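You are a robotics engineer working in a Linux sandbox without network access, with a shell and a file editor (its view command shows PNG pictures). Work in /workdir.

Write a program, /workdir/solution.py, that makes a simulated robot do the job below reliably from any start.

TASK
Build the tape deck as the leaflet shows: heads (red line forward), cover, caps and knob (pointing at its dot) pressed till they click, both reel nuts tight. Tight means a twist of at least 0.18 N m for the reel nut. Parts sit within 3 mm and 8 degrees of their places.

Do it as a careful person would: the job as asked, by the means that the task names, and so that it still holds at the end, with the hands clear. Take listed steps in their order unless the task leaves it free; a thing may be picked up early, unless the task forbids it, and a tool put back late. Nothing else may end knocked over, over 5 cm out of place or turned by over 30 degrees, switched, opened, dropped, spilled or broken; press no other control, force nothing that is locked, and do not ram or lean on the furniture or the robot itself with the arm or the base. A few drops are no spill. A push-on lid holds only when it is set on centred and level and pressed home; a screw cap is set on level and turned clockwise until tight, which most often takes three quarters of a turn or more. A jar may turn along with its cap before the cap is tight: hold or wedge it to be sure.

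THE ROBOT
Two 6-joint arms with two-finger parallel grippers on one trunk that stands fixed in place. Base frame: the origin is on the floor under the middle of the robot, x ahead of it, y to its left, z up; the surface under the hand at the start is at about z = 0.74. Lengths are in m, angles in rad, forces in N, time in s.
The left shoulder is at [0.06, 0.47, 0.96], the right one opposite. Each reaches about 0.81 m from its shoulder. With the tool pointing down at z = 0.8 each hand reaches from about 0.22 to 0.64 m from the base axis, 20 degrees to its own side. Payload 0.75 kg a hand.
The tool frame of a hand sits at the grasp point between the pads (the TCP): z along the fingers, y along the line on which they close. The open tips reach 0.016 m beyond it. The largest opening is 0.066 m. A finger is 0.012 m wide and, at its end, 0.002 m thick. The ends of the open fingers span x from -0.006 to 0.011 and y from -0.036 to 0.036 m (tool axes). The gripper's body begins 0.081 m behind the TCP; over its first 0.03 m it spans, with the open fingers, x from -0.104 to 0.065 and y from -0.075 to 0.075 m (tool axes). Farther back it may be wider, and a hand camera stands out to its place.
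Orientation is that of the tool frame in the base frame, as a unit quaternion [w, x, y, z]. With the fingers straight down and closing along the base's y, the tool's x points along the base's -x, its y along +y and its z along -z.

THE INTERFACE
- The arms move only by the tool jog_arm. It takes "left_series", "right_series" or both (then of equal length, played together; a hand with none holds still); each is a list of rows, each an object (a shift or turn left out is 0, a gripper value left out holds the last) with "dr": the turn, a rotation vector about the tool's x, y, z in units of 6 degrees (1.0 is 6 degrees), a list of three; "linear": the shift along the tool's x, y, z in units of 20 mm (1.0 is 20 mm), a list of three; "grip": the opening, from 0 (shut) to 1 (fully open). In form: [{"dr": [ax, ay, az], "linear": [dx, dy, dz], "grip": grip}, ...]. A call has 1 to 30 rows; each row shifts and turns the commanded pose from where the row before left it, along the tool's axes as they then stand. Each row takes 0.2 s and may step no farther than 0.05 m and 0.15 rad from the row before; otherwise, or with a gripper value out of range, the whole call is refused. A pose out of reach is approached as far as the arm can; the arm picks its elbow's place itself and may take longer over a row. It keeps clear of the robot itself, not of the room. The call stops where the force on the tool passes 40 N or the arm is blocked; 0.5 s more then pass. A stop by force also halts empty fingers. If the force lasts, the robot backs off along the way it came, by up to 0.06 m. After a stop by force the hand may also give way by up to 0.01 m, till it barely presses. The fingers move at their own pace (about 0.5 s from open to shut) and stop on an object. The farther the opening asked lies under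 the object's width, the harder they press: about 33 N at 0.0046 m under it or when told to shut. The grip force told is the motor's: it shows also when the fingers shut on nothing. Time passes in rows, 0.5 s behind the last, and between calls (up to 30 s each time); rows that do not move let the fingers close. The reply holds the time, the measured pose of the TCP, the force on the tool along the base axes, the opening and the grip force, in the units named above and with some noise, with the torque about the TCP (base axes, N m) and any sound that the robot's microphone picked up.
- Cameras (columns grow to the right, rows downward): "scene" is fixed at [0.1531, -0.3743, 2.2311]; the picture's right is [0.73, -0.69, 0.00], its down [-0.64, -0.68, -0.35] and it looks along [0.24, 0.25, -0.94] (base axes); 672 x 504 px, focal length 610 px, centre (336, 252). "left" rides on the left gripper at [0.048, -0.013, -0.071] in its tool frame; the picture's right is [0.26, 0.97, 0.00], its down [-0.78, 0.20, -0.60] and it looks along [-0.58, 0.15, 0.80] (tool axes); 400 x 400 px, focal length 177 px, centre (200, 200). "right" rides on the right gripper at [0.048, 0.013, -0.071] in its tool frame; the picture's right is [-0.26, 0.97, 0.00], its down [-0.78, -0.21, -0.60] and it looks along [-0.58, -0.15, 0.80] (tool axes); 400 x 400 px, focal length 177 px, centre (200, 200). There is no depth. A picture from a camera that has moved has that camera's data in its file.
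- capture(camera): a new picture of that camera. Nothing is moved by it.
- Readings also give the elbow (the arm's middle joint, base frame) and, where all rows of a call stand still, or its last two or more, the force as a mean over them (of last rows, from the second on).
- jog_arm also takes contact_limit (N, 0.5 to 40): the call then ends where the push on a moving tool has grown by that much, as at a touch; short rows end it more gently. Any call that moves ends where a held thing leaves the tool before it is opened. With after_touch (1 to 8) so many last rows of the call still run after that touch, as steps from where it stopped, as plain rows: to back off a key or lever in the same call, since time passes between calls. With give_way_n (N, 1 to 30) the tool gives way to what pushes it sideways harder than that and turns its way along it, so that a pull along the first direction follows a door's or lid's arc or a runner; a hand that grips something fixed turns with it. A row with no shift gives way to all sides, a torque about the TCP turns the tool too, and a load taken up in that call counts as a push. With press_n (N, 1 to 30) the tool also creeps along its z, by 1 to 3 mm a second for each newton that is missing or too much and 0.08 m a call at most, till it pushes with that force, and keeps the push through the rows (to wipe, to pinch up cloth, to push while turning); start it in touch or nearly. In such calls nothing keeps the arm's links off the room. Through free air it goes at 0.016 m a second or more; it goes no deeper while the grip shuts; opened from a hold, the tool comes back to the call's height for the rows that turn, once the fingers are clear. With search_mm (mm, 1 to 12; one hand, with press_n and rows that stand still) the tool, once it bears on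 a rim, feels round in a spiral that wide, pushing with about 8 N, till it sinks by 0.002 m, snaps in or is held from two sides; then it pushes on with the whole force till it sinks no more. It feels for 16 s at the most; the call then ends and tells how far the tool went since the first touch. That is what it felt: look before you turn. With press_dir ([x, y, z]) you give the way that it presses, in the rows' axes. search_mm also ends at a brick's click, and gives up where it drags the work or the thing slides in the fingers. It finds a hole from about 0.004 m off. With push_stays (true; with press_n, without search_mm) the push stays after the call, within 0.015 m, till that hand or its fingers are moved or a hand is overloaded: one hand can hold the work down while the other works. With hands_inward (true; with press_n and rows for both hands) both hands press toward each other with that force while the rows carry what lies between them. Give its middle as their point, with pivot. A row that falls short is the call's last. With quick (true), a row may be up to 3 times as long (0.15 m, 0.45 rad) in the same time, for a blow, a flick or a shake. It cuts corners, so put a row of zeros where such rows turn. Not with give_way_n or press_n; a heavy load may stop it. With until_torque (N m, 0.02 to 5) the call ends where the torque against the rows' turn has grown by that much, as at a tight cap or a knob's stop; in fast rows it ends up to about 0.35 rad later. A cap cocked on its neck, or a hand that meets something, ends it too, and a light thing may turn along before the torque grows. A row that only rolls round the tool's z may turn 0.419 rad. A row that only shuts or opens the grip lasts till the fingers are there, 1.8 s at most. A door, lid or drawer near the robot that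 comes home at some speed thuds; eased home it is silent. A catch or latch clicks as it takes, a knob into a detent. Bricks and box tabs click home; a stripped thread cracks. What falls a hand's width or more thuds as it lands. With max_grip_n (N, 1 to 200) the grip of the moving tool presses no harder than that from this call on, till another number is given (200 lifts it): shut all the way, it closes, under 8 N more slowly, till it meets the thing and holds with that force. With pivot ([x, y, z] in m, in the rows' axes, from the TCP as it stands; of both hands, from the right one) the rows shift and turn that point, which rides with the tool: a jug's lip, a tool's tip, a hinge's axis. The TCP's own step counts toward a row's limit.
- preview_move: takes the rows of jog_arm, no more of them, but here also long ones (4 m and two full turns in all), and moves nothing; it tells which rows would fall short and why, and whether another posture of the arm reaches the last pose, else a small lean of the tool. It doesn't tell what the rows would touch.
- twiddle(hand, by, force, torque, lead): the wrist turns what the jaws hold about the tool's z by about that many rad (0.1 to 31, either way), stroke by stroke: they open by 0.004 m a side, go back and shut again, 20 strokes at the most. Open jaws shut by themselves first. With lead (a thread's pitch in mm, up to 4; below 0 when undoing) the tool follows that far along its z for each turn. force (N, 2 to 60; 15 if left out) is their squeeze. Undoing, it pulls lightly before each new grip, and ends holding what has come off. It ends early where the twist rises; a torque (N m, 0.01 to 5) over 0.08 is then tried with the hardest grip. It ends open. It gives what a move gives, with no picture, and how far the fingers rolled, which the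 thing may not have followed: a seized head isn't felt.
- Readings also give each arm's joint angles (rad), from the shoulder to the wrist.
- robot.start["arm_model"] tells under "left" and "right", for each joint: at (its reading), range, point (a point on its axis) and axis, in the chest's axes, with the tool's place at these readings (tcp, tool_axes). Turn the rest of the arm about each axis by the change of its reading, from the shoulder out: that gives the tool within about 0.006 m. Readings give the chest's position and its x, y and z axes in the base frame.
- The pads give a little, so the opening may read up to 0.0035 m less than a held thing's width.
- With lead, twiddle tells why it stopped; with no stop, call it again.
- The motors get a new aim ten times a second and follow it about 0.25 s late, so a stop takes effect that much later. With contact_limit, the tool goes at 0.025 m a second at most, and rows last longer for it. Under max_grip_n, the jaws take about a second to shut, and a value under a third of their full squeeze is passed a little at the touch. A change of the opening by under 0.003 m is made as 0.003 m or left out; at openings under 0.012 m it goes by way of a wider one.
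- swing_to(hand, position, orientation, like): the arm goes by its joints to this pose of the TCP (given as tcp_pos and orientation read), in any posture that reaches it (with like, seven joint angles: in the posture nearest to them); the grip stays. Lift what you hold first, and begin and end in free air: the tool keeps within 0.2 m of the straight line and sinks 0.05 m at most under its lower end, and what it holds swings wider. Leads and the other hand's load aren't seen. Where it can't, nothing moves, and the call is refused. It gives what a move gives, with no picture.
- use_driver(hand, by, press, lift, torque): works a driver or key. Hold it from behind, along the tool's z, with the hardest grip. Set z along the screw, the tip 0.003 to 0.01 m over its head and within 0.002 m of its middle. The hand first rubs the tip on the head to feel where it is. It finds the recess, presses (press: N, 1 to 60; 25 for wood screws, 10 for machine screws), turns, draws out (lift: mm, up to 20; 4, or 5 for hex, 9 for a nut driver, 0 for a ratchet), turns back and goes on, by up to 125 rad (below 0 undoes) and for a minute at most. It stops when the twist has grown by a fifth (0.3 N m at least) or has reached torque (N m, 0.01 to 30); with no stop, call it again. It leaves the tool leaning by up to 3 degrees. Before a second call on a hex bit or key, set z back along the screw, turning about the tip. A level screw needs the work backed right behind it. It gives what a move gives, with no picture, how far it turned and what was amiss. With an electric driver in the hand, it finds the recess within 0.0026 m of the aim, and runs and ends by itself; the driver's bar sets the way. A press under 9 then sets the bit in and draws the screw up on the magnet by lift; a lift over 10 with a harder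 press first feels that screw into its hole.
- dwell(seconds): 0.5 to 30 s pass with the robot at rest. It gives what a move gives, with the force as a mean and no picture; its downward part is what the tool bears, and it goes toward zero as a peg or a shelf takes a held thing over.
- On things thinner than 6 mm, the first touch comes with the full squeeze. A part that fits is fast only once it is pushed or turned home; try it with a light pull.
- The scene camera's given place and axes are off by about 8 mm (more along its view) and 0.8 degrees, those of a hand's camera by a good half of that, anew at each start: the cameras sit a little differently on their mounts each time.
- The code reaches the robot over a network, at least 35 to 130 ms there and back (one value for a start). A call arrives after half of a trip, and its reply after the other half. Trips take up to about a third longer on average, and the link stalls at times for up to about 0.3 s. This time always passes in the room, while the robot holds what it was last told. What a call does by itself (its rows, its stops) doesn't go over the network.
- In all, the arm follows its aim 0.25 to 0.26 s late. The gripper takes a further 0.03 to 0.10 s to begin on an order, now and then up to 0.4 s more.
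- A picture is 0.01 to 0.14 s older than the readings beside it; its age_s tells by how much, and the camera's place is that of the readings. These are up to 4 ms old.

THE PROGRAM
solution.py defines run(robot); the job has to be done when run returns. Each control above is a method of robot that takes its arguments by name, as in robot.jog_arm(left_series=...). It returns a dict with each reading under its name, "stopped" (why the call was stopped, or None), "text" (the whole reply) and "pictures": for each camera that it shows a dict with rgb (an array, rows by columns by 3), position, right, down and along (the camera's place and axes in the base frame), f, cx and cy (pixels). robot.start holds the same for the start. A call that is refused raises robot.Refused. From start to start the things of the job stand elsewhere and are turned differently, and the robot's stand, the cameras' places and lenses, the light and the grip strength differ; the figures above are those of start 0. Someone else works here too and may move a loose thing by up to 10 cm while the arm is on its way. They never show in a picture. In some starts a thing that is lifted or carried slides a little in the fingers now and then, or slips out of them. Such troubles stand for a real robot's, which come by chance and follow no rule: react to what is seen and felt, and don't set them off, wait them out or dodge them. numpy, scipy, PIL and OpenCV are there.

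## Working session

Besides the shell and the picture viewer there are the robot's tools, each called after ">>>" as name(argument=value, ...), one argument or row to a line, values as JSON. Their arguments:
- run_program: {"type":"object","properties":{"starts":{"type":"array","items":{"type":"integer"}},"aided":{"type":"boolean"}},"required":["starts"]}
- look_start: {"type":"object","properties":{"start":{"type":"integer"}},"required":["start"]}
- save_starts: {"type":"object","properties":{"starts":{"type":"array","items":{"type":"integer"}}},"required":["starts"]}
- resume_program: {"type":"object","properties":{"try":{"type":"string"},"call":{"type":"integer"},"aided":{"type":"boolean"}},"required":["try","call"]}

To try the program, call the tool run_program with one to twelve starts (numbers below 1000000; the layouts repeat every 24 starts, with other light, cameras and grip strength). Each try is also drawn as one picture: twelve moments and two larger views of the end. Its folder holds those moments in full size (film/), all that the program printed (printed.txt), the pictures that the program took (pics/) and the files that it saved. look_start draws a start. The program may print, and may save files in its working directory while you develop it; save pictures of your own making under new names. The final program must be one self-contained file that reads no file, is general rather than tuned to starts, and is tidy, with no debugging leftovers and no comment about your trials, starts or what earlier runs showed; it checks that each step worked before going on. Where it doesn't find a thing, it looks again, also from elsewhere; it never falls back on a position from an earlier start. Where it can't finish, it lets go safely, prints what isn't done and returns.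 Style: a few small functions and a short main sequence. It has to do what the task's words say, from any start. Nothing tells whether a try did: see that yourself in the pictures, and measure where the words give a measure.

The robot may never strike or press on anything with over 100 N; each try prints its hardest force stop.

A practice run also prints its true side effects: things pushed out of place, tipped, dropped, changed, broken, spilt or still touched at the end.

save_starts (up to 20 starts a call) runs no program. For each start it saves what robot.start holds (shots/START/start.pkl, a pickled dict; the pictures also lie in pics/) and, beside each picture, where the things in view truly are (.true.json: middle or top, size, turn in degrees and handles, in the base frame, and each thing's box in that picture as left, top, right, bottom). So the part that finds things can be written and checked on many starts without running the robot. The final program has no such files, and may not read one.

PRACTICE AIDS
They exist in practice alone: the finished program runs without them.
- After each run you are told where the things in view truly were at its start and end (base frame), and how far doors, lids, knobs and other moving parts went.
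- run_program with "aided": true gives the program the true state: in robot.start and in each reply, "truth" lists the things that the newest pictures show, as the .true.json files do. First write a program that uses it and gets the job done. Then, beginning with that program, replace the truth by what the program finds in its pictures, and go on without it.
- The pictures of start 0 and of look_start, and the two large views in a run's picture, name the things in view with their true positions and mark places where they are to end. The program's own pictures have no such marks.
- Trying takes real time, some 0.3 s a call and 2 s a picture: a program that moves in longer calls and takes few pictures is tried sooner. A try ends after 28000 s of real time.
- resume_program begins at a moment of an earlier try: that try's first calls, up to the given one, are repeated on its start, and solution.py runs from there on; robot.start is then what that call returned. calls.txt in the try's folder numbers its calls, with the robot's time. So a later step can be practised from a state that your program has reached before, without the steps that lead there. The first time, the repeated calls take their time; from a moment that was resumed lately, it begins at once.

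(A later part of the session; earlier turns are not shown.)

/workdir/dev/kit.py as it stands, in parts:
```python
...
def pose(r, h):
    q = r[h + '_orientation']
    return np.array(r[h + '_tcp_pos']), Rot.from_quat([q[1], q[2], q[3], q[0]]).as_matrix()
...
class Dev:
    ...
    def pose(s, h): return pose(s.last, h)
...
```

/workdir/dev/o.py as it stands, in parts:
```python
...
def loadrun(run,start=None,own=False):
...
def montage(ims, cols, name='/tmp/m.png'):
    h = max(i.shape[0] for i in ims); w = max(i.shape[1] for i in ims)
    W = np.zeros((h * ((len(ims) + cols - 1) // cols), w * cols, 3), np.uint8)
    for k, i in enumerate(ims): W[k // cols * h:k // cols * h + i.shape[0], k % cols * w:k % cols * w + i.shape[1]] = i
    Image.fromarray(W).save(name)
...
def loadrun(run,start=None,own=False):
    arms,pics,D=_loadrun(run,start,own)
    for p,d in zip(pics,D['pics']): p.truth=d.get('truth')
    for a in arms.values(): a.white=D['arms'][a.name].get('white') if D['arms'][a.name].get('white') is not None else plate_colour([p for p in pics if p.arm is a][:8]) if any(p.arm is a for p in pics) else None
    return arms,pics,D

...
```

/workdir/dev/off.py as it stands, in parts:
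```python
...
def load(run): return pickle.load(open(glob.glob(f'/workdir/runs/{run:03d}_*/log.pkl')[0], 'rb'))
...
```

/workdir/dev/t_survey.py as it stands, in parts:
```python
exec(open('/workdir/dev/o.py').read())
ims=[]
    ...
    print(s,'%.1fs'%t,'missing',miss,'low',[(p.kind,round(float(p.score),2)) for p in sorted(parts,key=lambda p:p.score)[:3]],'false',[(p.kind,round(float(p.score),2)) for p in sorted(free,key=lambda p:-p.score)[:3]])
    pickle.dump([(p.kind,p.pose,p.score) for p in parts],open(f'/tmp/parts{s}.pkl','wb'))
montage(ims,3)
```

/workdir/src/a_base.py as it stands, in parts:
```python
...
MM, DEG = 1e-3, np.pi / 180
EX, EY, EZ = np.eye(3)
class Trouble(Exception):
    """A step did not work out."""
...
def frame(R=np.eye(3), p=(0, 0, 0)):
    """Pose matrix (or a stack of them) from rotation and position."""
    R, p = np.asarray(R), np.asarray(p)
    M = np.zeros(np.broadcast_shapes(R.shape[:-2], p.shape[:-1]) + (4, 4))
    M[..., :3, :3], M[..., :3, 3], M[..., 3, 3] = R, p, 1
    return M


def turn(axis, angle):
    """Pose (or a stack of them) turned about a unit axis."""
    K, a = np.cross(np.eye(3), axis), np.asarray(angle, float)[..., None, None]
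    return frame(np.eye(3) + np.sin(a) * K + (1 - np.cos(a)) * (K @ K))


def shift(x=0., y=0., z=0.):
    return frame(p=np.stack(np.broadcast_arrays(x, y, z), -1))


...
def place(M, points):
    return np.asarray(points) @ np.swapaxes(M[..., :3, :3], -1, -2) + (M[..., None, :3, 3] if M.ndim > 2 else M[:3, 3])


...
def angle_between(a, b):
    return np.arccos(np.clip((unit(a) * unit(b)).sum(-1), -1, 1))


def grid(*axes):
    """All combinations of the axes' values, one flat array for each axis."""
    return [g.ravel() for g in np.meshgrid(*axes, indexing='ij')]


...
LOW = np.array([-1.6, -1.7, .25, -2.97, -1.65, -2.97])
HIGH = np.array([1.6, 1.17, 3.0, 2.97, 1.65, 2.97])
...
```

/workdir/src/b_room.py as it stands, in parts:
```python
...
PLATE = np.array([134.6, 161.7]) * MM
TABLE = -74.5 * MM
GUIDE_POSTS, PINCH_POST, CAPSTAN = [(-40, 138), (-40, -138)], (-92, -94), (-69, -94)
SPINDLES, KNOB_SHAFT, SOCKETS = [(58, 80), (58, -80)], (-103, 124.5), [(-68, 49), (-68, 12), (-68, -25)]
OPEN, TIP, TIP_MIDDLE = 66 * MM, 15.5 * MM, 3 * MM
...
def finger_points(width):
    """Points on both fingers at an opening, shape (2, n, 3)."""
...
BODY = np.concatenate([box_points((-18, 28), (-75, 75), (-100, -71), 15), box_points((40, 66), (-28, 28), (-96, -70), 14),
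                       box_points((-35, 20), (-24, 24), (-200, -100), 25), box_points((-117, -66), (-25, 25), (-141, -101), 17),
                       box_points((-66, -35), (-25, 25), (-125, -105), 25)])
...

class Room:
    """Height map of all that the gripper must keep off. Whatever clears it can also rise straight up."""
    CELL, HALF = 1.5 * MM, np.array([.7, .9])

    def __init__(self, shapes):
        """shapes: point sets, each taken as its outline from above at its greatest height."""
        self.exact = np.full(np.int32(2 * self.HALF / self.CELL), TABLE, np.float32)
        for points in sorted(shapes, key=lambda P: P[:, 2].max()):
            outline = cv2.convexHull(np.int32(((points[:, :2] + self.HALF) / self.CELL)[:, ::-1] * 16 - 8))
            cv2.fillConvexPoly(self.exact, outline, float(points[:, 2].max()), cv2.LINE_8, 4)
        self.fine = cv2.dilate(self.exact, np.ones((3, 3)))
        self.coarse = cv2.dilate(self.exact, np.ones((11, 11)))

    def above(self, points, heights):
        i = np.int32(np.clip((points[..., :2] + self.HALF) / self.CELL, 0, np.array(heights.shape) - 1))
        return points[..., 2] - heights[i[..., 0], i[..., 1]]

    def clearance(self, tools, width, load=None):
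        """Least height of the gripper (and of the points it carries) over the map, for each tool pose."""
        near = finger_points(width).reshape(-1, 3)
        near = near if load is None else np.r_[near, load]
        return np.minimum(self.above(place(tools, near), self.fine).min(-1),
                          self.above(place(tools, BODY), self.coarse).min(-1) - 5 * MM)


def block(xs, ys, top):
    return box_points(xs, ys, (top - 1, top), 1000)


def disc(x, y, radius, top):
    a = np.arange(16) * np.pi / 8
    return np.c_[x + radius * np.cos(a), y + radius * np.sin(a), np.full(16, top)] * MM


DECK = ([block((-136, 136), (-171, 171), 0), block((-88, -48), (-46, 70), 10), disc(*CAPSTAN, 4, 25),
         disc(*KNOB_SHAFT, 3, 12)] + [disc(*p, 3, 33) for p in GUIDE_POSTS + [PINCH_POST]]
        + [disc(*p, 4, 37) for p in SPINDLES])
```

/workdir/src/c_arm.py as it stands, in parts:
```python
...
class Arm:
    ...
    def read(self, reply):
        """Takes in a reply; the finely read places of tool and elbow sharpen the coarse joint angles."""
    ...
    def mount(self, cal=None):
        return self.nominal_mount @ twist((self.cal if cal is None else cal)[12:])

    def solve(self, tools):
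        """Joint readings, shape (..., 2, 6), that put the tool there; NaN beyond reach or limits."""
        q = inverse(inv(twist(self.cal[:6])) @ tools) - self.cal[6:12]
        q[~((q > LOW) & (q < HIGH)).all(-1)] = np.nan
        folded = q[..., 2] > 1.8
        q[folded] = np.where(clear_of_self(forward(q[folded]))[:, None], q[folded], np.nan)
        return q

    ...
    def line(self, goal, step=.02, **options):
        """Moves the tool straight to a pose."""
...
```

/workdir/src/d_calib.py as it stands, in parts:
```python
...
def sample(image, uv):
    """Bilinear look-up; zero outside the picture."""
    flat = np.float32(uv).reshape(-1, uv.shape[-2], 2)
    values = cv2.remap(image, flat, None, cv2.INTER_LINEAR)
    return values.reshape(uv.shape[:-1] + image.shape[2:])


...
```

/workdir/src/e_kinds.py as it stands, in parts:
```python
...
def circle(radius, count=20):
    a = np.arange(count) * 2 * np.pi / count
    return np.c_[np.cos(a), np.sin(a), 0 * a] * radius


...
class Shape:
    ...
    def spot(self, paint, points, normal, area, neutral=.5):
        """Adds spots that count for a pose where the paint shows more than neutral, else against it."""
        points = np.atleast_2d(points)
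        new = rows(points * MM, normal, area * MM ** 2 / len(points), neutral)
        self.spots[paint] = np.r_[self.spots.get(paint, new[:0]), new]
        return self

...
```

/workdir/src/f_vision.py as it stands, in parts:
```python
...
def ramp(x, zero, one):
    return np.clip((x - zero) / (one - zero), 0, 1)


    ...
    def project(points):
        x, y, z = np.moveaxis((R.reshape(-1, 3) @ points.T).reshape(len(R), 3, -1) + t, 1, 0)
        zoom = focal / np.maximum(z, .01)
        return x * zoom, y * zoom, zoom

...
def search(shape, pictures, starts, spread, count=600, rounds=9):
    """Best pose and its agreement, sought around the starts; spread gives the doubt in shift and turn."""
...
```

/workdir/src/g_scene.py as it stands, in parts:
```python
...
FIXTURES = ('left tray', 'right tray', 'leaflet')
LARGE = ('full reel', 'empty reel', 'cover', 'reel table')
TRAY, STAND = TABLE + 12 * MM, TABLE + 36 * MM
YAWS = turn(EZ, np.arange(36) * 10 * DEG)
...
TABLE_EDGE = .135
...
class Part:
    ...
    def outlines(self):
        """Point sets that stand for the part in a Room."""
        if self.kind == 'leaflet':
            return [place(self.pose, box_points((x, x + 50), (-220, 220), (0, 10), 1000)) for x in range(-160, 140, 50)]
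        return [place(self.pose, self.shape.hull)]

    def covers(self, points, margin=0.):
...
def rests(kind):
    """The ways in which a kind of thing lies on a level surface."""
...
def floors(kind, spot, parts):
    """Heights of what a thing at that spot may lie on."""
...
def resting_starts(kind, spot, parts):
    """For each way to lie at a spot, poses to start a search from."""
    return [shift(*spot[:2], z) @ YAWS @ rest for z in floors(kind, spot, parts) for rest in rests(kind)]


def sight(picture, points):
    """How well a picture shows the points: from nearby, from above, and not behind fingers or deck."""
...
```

View /tmp/m.png

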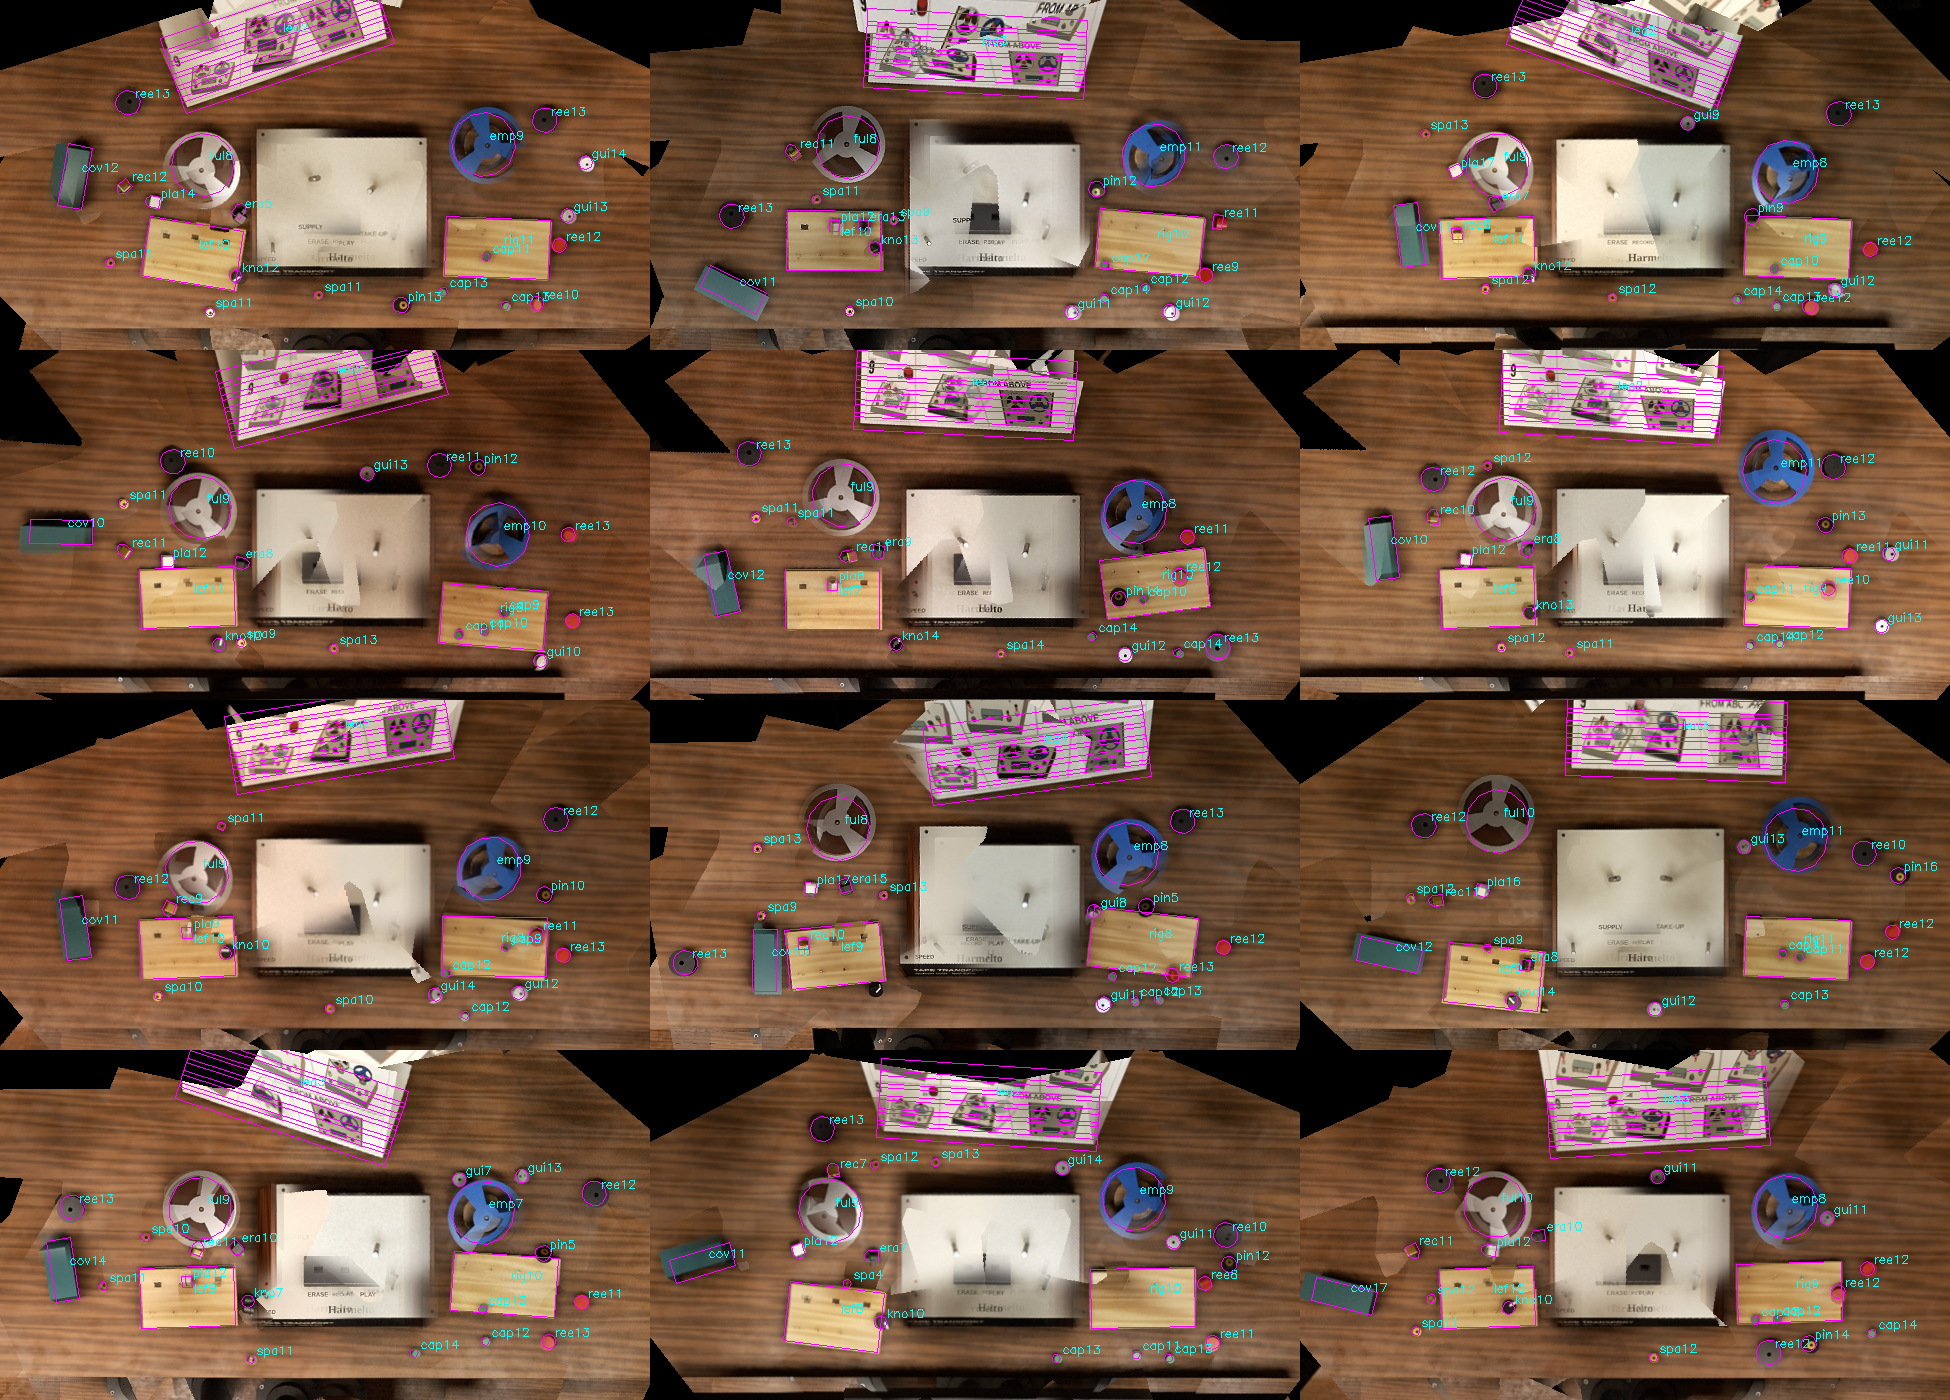

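```bash
cd /workdir
python3 - <<'E'
s=open('src/b_room.py').read()
a=s.index('class Room:'); b=s.index('def block(')
s=s[:a]+'''class Room:
    """Height maps of all that the gripper must keep off."""
    CELL, HALF = 1.5 * MM, np.array([.6, .85])

    def __init__(self, solids, roofs=()):
        """Solids are point sets, taken as their outlines from above at their greatest height; roofs have room below."""
        self.roofs, heights = roofs, np.full(np.int32(2 * self.HALF / self.CELL), TABLE, np.float32)
        for points in sorted(solids, key=lambda P: P[:, 2].max()):
            outline = cv2.convexHull(np.int32(((points[:, :2] + self.HALF) / self.CELL)[:, ::-1] * 16 - 8))
            cv2.fillConvexPoly(heights, outline, float(points[:, 2].max()), cv2.LINE_8, 4)
        self.maps = {k: cv2.dilate(heights, np.ones((2 * k + 1,) * 2)) for k in (0, 1, 2, 5)}

    def above(self, points, margin):
        """Height of points over what lies within a margin of so many cells."""
        i = np.int32(np.clip((points[..., :2] + self.HALF) / self.CELL, 0, np.array(self.maps[0].shape) - 1))
        free = points[..., 2] - self.maps[margin][i[..., 0], i[..., 1]]
        for middle, radius, half in self.roofs:
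            under = ((points[..., :2] - middle[:2]) ** 2).sum(-1) < (radius + margin * self.CELL) ** 2
            free = np.where(under, np.minimum(free, abs(points[..., 2] - middle[2]) - half), free)
        return free

    def fingers(self, tools, width, margin=1):
        return self.above(place(tools, finger_points(width).reshape(-1, 3)), margin).min(-1)

    def body(self, tools):
        return self.above(place(tools, BODY), 5).min(-1) - 4 * MM

    def clearance(self, tools, width, load=None):
        """Least height of the gripper (and of the points it carries) over things, for each tool pose."""
        free = np.minimum(self.fingers(tools, width), self.body(tools))
        return free if load is None else np.minimum(free, self.above(place(tools, load), 1).min(-1))


'''+s[b:]
open('src/b_room.py','w').write(s)

s=open('src/g_scene.py').read()
s=s.replace('''        return [place(self.pose, self.shape.hull)]
''','''        if self.kind.endswith('tray'):
            return [place(self.pose, P) for P in [self.shape.hull] + [disc(*peg, 4, 14) for peg in PEGS[self.kind]]]
        if self.on_stand():
            return [disc(*self.pose[:2, 3] / MM, 36, STAND / MM)]
        return [place(self.pose, P) for P in np.split(self.shape.hull, [8] if self.kind.endswith('head') else [])]

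    def on_stand(self):
        return self.kind.endswith(' reel') and STAND < self.pose[2, 3] < 0
''')
s=s.replace("TRAY, STAND =","PEGS = {'left tray': [], 'right tray': []}\nTRAY, STAND =")
open('src/g_scene.py','w').write(s)
E
cat > /tmp/a.py <<'E'
exec(open('/workdir/dev/o.py').read())
ims=[]
for s in (24,28,31):
    arms,pics,D=loadrun(14,s); parts=[Part(*x) for x in pickle.load(open(f'/tmp/parts{s}.pkl','rb'))]
    for t in [p for p in parts if p.kind.endswith('tray')]:
        x,y=np.meshgrid(np.arange(70,-70,-1/3)*MM,np.arange(110,-110,-1/3)*MM,indexing='ij'); P=place(t.pose,np.stack([x,y,0*x+.006],-1).reshape(-1,3)).reshape(x.shape+(3,)); A=0;W=1e-12
        for p in pics:
            w=sight(p,P)**3; A=A+sample(p.rgb,p.project(P))*w[...,None]; W=W+w
        im=np.uint8(np.clip(A/W[...,None],0,255))
        for k in range(-100,101,20): cv2.putText(im,str(k),(int((110-k)*3)-8,12),0,.35,(0,255,255)); cv2.line(im,((110-k)*3,14),((110-k)*3,24),(0,255,255))
        for k in range(-60,61,20): cv2.putText(im,str(k),(0,int((70-k)*3)+4),0,.35,(0,255,255))
        ims.append(im)
montage(ims,2)
E
python3 /tmp/a.py
```

```text
(no output)
```

View /tmp/m.png

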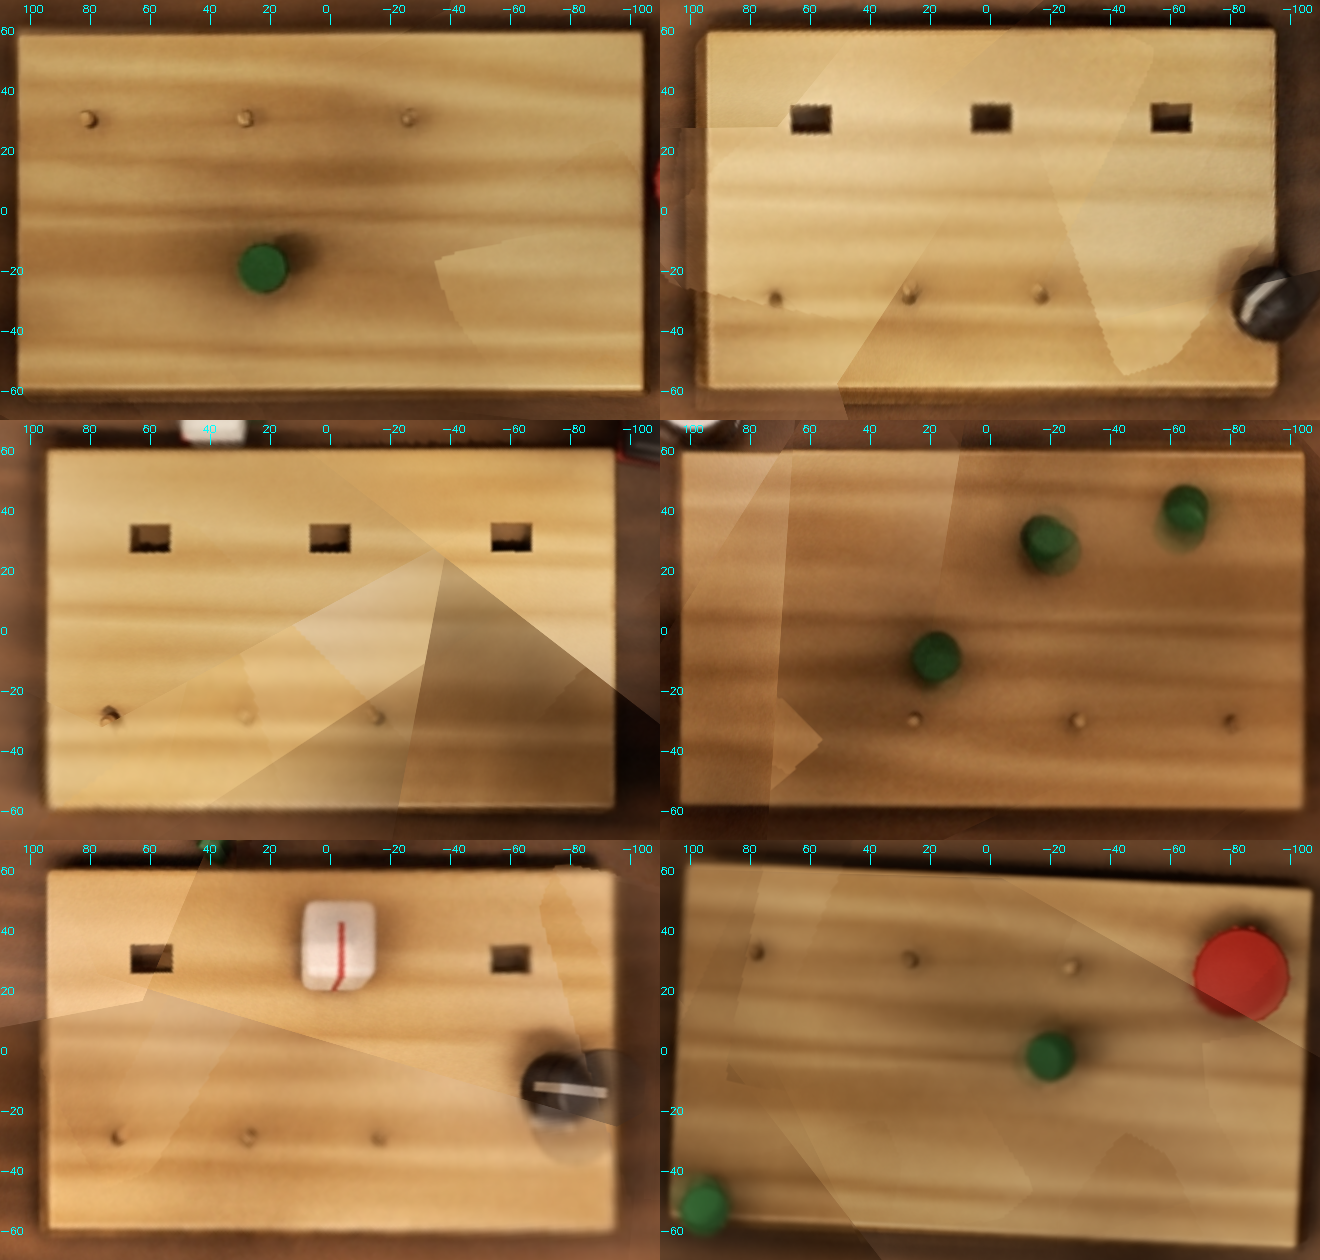

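```bash
cd /workdir && python3 - <<'E'
s=open('src/g_scene.py').read()
s=s.replace("PEGS = {'left tray': [], 'right tray': []}","PEGS = {'left tray': [(-29, 72), (-29, 27), (-29, -17)], 'right tray': [(30, 80), (30, 28), (30, -26)]}")
s=s.replace("disc(*peg, 4, 14)","disc(*peg, 3, 12)")
s=s.replace("    return [shift(*spot[:2], z) @ YAWS @ rest for z in floors(kind, spot, parts) for rest in rests(kind)]","""    yaws = YAWS[np.arange(-2, 3)] if kind in FIXTURES else YAWS
    return [shift(*spot[:2], z) @ yaws @ rest for z in floors(kind, spot, parts) for rest in rests(kind)]""")
s+='''

def room_of(parts):
    roofs = [(p.pose[:3, 3], 64 * MM, 6.5 * MM) for p in parts if p.on_stand()]
    return Room(DECK + [points for p in parts for points in p.outlines()], roofs)


def tilt(pose, other):
    """Angle between the ways up of two poses, as seen from the part."""
    return angle_between(pose[2, :3], other[2, :3])


def locate(kind, pictures, spot, doubt, parts):
    """Pose and score of a part near a spot: lying in one of its ways, or leaning if that fits clearly better."""
    shape = SHAPES[kind]
    found = [search(shape, pictures, starts, [doubt, doubt, 0, 0, 0, .1], 300 + int(doubt * 1e5), 7)
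             for starts in resting_starts(kind, spot, parts)]
    found.sort(key=lambda f: -f[1])
    best = max((search(shape, pictures, pose[None], [MM, MM, 0, 0, 0, .05], 300) for pose, _ in found[:3]), key=lambda f: f[1])
    if kind in FIXTURES:
        return best
    starts = np.array([pose for pose, _ in found[:4]])
    starts[:, :3, 3] = best[0][:3, 3]
    leaning = search(shape, pictures, starts, [3 * MM, 3 * MM, 3 * MM, .4, .4, .4], 2400, 12)
    return leaning if leaning[1] > best[1] + .06 and tilt(leaning[0], best[0]) > 9 * DEG else best
'''
open('src/g_scene.py','w').write(s)
E
cat > src/h_plan.py <<'E'


# ---------------------------------------------------------------- choosing grasps

HOVER = 55 * MM
SPACE = np.array([5, 2.5]) * MM     # room left beside a part by the open fingers: as a rule, and at the least
REGRASP = 2.5


class Grasps:
    """Tool poses in a part's frame, each with the width that it spans and its cost."""

    def __init__(self, frames, widths, costs):
        self.frames, self.widths, self.costs = frames, widths, costs


def grasps_of(kind):
    """Fingers on two flanks, pitched about the line on which they close, and reaching more or less far down."""
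    shape = SHAPES[kind]
    spins = {'knob': np.arange(0, 360, 15), 'cover': [90, 270]}.get(kind, [0] if shape.is_round else [0, 90, 180, 270])
    spin, pitch, depth = grid(np.radians(spins), np.arange(-180, 180, 7.5 if shape.is_round else 10) * DEG, [-.3, .1, .4, .7])
    frames = turn(EZ, spin) @ turn(EY, np.pi + pitch) @ shift(-TIP_MIDDLE, 0, depth * min(shape.size[2] / 2, .01) - TIP)
    widths = np.full(len(spin), shape.size[0]) if shape.is_round else abs(frames[:, :3, 1]) @ shape.size
    return Grasps(frames, widths, .7 - depth)


def alike(kind, pose):
    """All poses in which the part looks and works the same."""
    shape = SHAPES[kind]
    if kind == 'cover':
        return pose @ YAWS[::18]
    if not shape.is_round or kind == 'knob':
        return pose[None]
    level = pose @ turn(EZ, np.arctan2(pose[2, 1], pose[2, 0]))
    return level @ YAWS


def strain(q):
    """Cost of a posture: a stretched elbow, a straight wrist or a joint near its limit."""
    cost = (2 * ramp(q[..., 2], .8, .3) + 2 * ramp(abs(q[..., 4]), .35, .1)
            + ramp(np.minimum(q - LOW, HIGH - q)[..., [0, 1, 3, 4, 5]].min(-1), .2, 0))
    return np.nan_to_num(cost, nan=np.inf)


class Reaches:
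    """How the arm can get at a part in each of some poses with each of some grasps."""

    def __init__(self, arm, poses, grasps, room, load=None):
        """With load (the part's hull) the hand may also come in slantwise, along its fingers."""
        self.arm, self.grasps, self.poses = arm, grasps, poses
        size = len(poses), len(grasps.frames)
        self.cost, self.q = np.full(size, np.inf), np.zeros(size + (6,))
        self.way, self.space = np.zeros(size + (3,)), np.zeros(size)
        rises = np.einsum('pi,gij->pgj', poses[:, 2, :3], grasps.frames[:, :3, :3])
        p, g = np.nonzero((rises[..., 2] < -.42) & (abs(rises[..., 1]) < .55))
        for way in (EZ, None)[:1 + (load is not None)]:
            self.consider(p, g, way, room, load)

    def consider(self, p, g, way, room, load):
        tools = self.poses[p] @ self.grasps.frames[g]
        ways = -tools[:, :3, 2] if way is None else np.broadcast_to(way, (len(p), 3))
        q, over = self.arm.solve(tools), self.arm.solve(frame(p=HOVER * ways) @ tools)
        cost = np.maximum(strain(q), strain(over)) + np.where(abs(q - over).max(-1) < .7, 0, np.inf)
        q, cost = q[np.arange(len(q)), cost.argmin(1)], cost.min(1)
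        gaze = np.arccos(-tools[:, 2, :3] @ self.arm.mount()[:3, 2])
        cost += 2.4 * (1 + tools[:, 2, 2]) + 4 * abs(tools[:, 2, 1]) + .3 * gaze ** 2 + (way is None)
        space = np.zeros(len(p))
        for width in np.unique(self.grasps.widths.round(4)):
            i = np.nonzero((cost < self.cost[p, g]) & (abs(self.grasps.widths[g] - width) < 1e-4))[0]
            for height in (0, .01, .02, .035, HOVER):
                raised = frame(p=height * ways[i]) @ tools[i]
                free = np.minimum(room.body(raised), room.fingers(raised, width, 0)) if height in (0, HOVER) else np.ones(len(i))
                free = np.minimum(free, room.fingers(raised, width + 2 * SPACE[1]))
                if load is not None and height:
                    free = np.minimum(free, room.above(place(frame(p=height * ways[i]) @ self.poses[p[i]], load), 0).min(-1))
                i = i[free > MM]
            roomy = np.min([room.fingers(frame(p=h * ways[i]) @ tools[i], width + 2 * SPACE[0], 2) for h in (0, .015)], 0) > MM
            space[i] = np.where(roomy, *SPACE)
        cost += np.select([space == SPACE[0], space > 0], [0, 1.2], np.inf)
        i = cost < self.cost[p, g]
        self.cost[p[i], g[i]], self.q[p[i], g[i]], self.way[p[i], g[i]], self.space[p[i], g[i]] = cost[i], q[i], ways[i], space[i]

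    def best(self, extra=0.):
        """The cheapest move, given what else each pose or grasp costs."""
        total = self.cost + extra
        return Move(self, np.unravel_index(total.argmin(), total.shape), total.min())


class Move:
    """One way for an arm to get at a part."""

    def __init__(self, reaches, index, cost):
        self.arm, self.cost, self.pose = reaches.arm, cost, reaches.poses[index[0]]
        self.grasp, self.width = reaches.grasps.frames[index[1]], reaches.grasps.widths[index[1]]
        self.q, self.way, self.opening = reaches.q[index], reaches.way[index], self.width + 2 * reaches.space[index]

    def tool(self, height=0.):
        return frame(p=height * self.way) @ self.pose @ self.grasp


def free_spots(part, room, edge):
    """Free level places to put a part down: near where it is, on the deck, and in front of the deck."""
    x, y = grid(np.arange(edge + .04, .2, .01), np.arange(-.55, .56, .01))
    spots = np.c_[x, y, np.where((abs(x) < PLATE[0]) & (abs(y) < PLATE[1]), 0, TABLE)]
    radius = part.shape.size.max() / 2 + .004
    around = spots[:, None] + np.concatenate([circle(radius * k, 12) for k in (.01, .5, 1)])
    crowding = sum((room.above(spots[:, None] + circle(radius + r, 20), 5) < -MM).mean(1) for r in (.005, .02, .04))
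    level = (abs(room.above(around, 2)) < MM).all(1)
    costs = [np.where(level, norm(spots[:, :2] - aim, axis=1) + .5 * crowding, np.inf)
             for aim in (part.pose[:2, 3], (.03, 0), (-.16, 0))]
    return spots[np.unique([c.argmin() for c in costs])]


class Plan:
    """The cheapest ways to bring a part to its goal, putting it down between grasps where one grasp won't do."""

    def __init__(self, arms, part, goal, room):
        self.arms, self.part, self.room = arms, part, room
        self.grasps, self.goals = grasps_of(part.kind), alike(part.kind, goal)
        self.onward = {arm: Reaches(arm, self.goals, self.grasps, room).cost.min(0) for arm in arms}
        self.stops = None

    def add_stops(self):
        kind = self.part.kind
        ways = rests(kind)
        ways = [ways[1], *ways[3:]] if kind.endswith('head') else ways[:1] + ways[2:3] * (kind in ('cap', 'reel nut', 'knob'))
        spots = free_spots(self.part, self.room, self.arms[0].cal[0] + TABLE_EDGE)
        yaws = YAWS[::2]
        self.stops = np.concatenate([frame(p=spot) @ yaws @ way for spot in spots for way in ways])
        costs = {arm: Reaches(arm, self.stops, self.grasps, self.room).cost for arm in self.arms}
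        any_yaw = self.part.shape.is_round and kind != 'knob'
        for _ in range(3):
            self.after = REGRASP + np.min([(costs[a] + self.grasps.costs + self.onward[a]).min(1) for a in self.arms], 0)
            if any_yaw:
                self.after[:len(yaws)] = self.after[:len(yaws)].min()
                groups = self.after.reshape(-1, len(yaws))
                groups[::len(ways)] = groups[::len(ways)].min(1, keepdims=True)
            for arm in self.arms:
                self.onward[arm] = np.minimum(self.onward[arm], (costs[arm] + self.after[:, None]).min(0))

    def first_move(self):
        poses = alike(self.part.kind, self.part.pose)
        loose = self.part.shape.hull if self.part.pose[2, 3] < TRAY + 2 * MM else None
        reaches = [Reaches(arm, poses, self.grasps, self.room, loose) for arm in self.arms]
        while True:
            move = min((r.best(self.grasps.costs + self.onward[r.arm]) for r in reaches), key=lambda m: m.cost)
            if self.stops is not None or move.cost < 2 + REGRASP:
                break
            self.add_stops()
        if np.isinf(move.cost):
            raise Trouble(f'no way to grasp the {self.part.kind}')
        return move

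    def next_move(self, arm, grasp, width):
        """Where to take the part that is held so, and whether that is its goal."""
        held = Grasps(grasp[None], np.array([width]), 0)
        raised = [shift(z=h) for h in (0, 1.5 * MM, 3 * MM)]
        final = min((Reaches(arm, up @ self.goals, held, self.room).best(i / 2) for i, up in enumerate(raised)), key=lambda m: m.cost)
        if final.cost > 2 + REGRASP and self.stops is None:
            self.add_stops()
        if self.stops is not None:
            stop = min((Reaches(arm, up @ self.stops, held, self.room).best(self.after[:, None] + i / 2) for i, up in enumerate(raised)),
                       key=lambda m: m.cost)
            if stop.cost < final.cost:
                return stop, False
        if np.isinf(final.cost):
            raise Trouble(f'no place for the {self.part.kind}')
        return final, True
E
cat > src/i_steps.py <<'E'


# ---------------------------------------------------------------- the leaflet's steps: kind and place of its middle (mm)

POSTS = GUIDE_POSTS + [PINCH_POST]
STEPS = ([(kind, (*socket, 20)) for kind, socket in zip(('erase head', 'record head', 'play head'), SOCKETS)]
         + [('cover', (-68, 12, 17.5)), ('knob', (*KNOB_SHAFT, 10))]
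         + [('spacer', (*post, 5)) for post in POSTS]
         + [(kind, (*post, 17)) for kind, post in zip(('guide roller', 'guide roller', 'pinch roller'), POSTS)]
         + [('cap', (*post, 30.5)) for post in POSTS]
         + [('reel table', (*spindle, 8)) for spindle in SPINDLES]
         + [(kind, (*spindle, 22)) for kind, spindle in zip(('full reel', 'empty reel'), SPINDLES)]
         + [('reel nut', (*spindle, 37)) for spindle in SPINDLES])
E
cat > dev/t_plan.py <<'E'
exec(open('/workdir/dev/o.py').read())
runs=[tuple(map(int,a.split('.'))) for a in sys.argv[1:]] or [(14,24),(14,25),(14,27),(14,28),(14,29),(14,30),(14,31),(12,19),(13,2),(13,11),(13,14),(13,17)]
for r,s in runs:
    arms,pics,D=loadrun(r,s); arms=list(arms.values()); parts=[Part(*x) for x in pickle.load(open(f'/tmp/parts{s}.pkl','rb'))]; o=[]; t=time.time()
    for kind,g in STEPS:
        goal=frame(p=np.array(g)*MM); c=[p for p in parts if p.kind==kind and not p.fitted]
        if not c: continue
        p=min(c,key=lambda p:norm(p.pose[:3,3]-goal[:3,3])); txt=kind[:4]+':'
        if not kind.endswith(' reel'):
          try:
            for k in range(5):
                plan=Plan(arms,p,goal,room_of([x for x in parts if x is not p])); m=plan.first_move(); n,fin=plan.next_move(m.arm,m.grasp,m.width)
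                L=lambda m:'%d'%round(np.degrees(np.arccos(-m.tool()[2,2]))*np.sign(m.tool()[2,0]))
                txt+=m.arm.name[0]+L(m)+('/' if m.way[2]<.999 else '')+'>'+L(n)+('[%.0f]'%m.cost if k==0 else ''); p.pose=n.pose
                if fin: break
          except Trouble as e: txt+='FAIL '+str(e)
        p.pose=goal; p.fitted=True; o.append(txt)
    print(s,'%.0fs'%(time.time()-t),' '.join(o))
E
python3 dev/t_survey.py >/dev/null; python3 dev/t_plan.py
```

```text
/workdir/dev/t_plan.py:13: RuntimeWarning: invalid value encountered in arccos
  L=lambda m:'%d'%round(np.degrees(np.arccos(-m.tool()[2,2]))*np.sign(m.tool()[2,0]))
Traceback (most recent call last):
  File "/workdir/dev/t_plan.py", line 14, in <module>
    txt+=m.arm.name[0]+L(m)+('/' if m.way[2]<.999 else '')+'>'+L(n)+('[%.0f]'%m.cost if k==0 else ''); p.pose=n.pose
                       ~^^^
  File "/workdir/dev/t_plan.py", line 13, in <lambda>
    L=lambda m:'%d'%round(np.degrees(np.arccos(-m.tool()[2,2]))*np.sign(m.tool()[2,0]))
                    ~~~~~^^^^^^^^^^^^^^^^^^^^^^^^^^^^^^^^^^^^^^^^^^^^^^^^^^^^^^^^^^^^^^
ValueError: cannot convert float NaN to integer
```

```bash
cd /workdir && ls && ls src dev && wc -l src/*.py dev/*.py && cat build.sh
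```

```text
__pycache__
build.sh
dev
pics
runs
shots
solution.py
src
start0
dev:
ba0.py
ba1.pkl
ba1.py
ba2.py
ba3.pkl
ba3.py
ba4.pkl
ba4.py
ba5.py
colours.pkl
decks.pkl
decks.py
exp1.py
exp2.py
exp3.py
geo.py
gripview.py
hooks.py
k2.py
kinfit.py
kit.py
o.py
off.py
selfcol.pkl
t_plan.py
t_survey.py
vis0.py

src:
a_base.py
b_room.py
c_arm.py
d_calib.py
e_kinds.py
f_vision.py
g_scene.py
h_plan.py
i_steps.py
   103 src/a_base.py
    86 src/b_room.py
   173 src/c_arm.py
   155 src/d_calib.py
   116 src/e_kinds.py
   123 src/f_vision.py
   198 src/g_scene.py
   168 src/h_plan.py
    13 src/i_steps.py
    31 dev/ba0.py
    16 dev/ba1.py
    12 dev/ba2.py
    26 dev/ba3.py
    35 dev/ba4.py
    39 dev/ba5.py
    22 dev/decks.py
    34 dev/exp1.py
    39 dev/exp2.py
    22 dev/exp3.py
    16 dev/geo.py
    14 dev/gripview.py
    24 dev/hooks.py
    74 dev/k2.py
    42 dev/kinfit.py
   113 dev/kit.py
    62 dev/o.py
    17 dev/off.py
    18 dev/t_plan.py
    20 dev/t_survey.py
    80 dev/vis0.py
  1891 total
#!/bin/sh
# build.sh [dev files...] : solution.py from src/, with optional dev files appended
cd /workdir; cat src/*.py "$@" > solution.py; python3 -m py_compile solution.py && wc -l solution.py
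```

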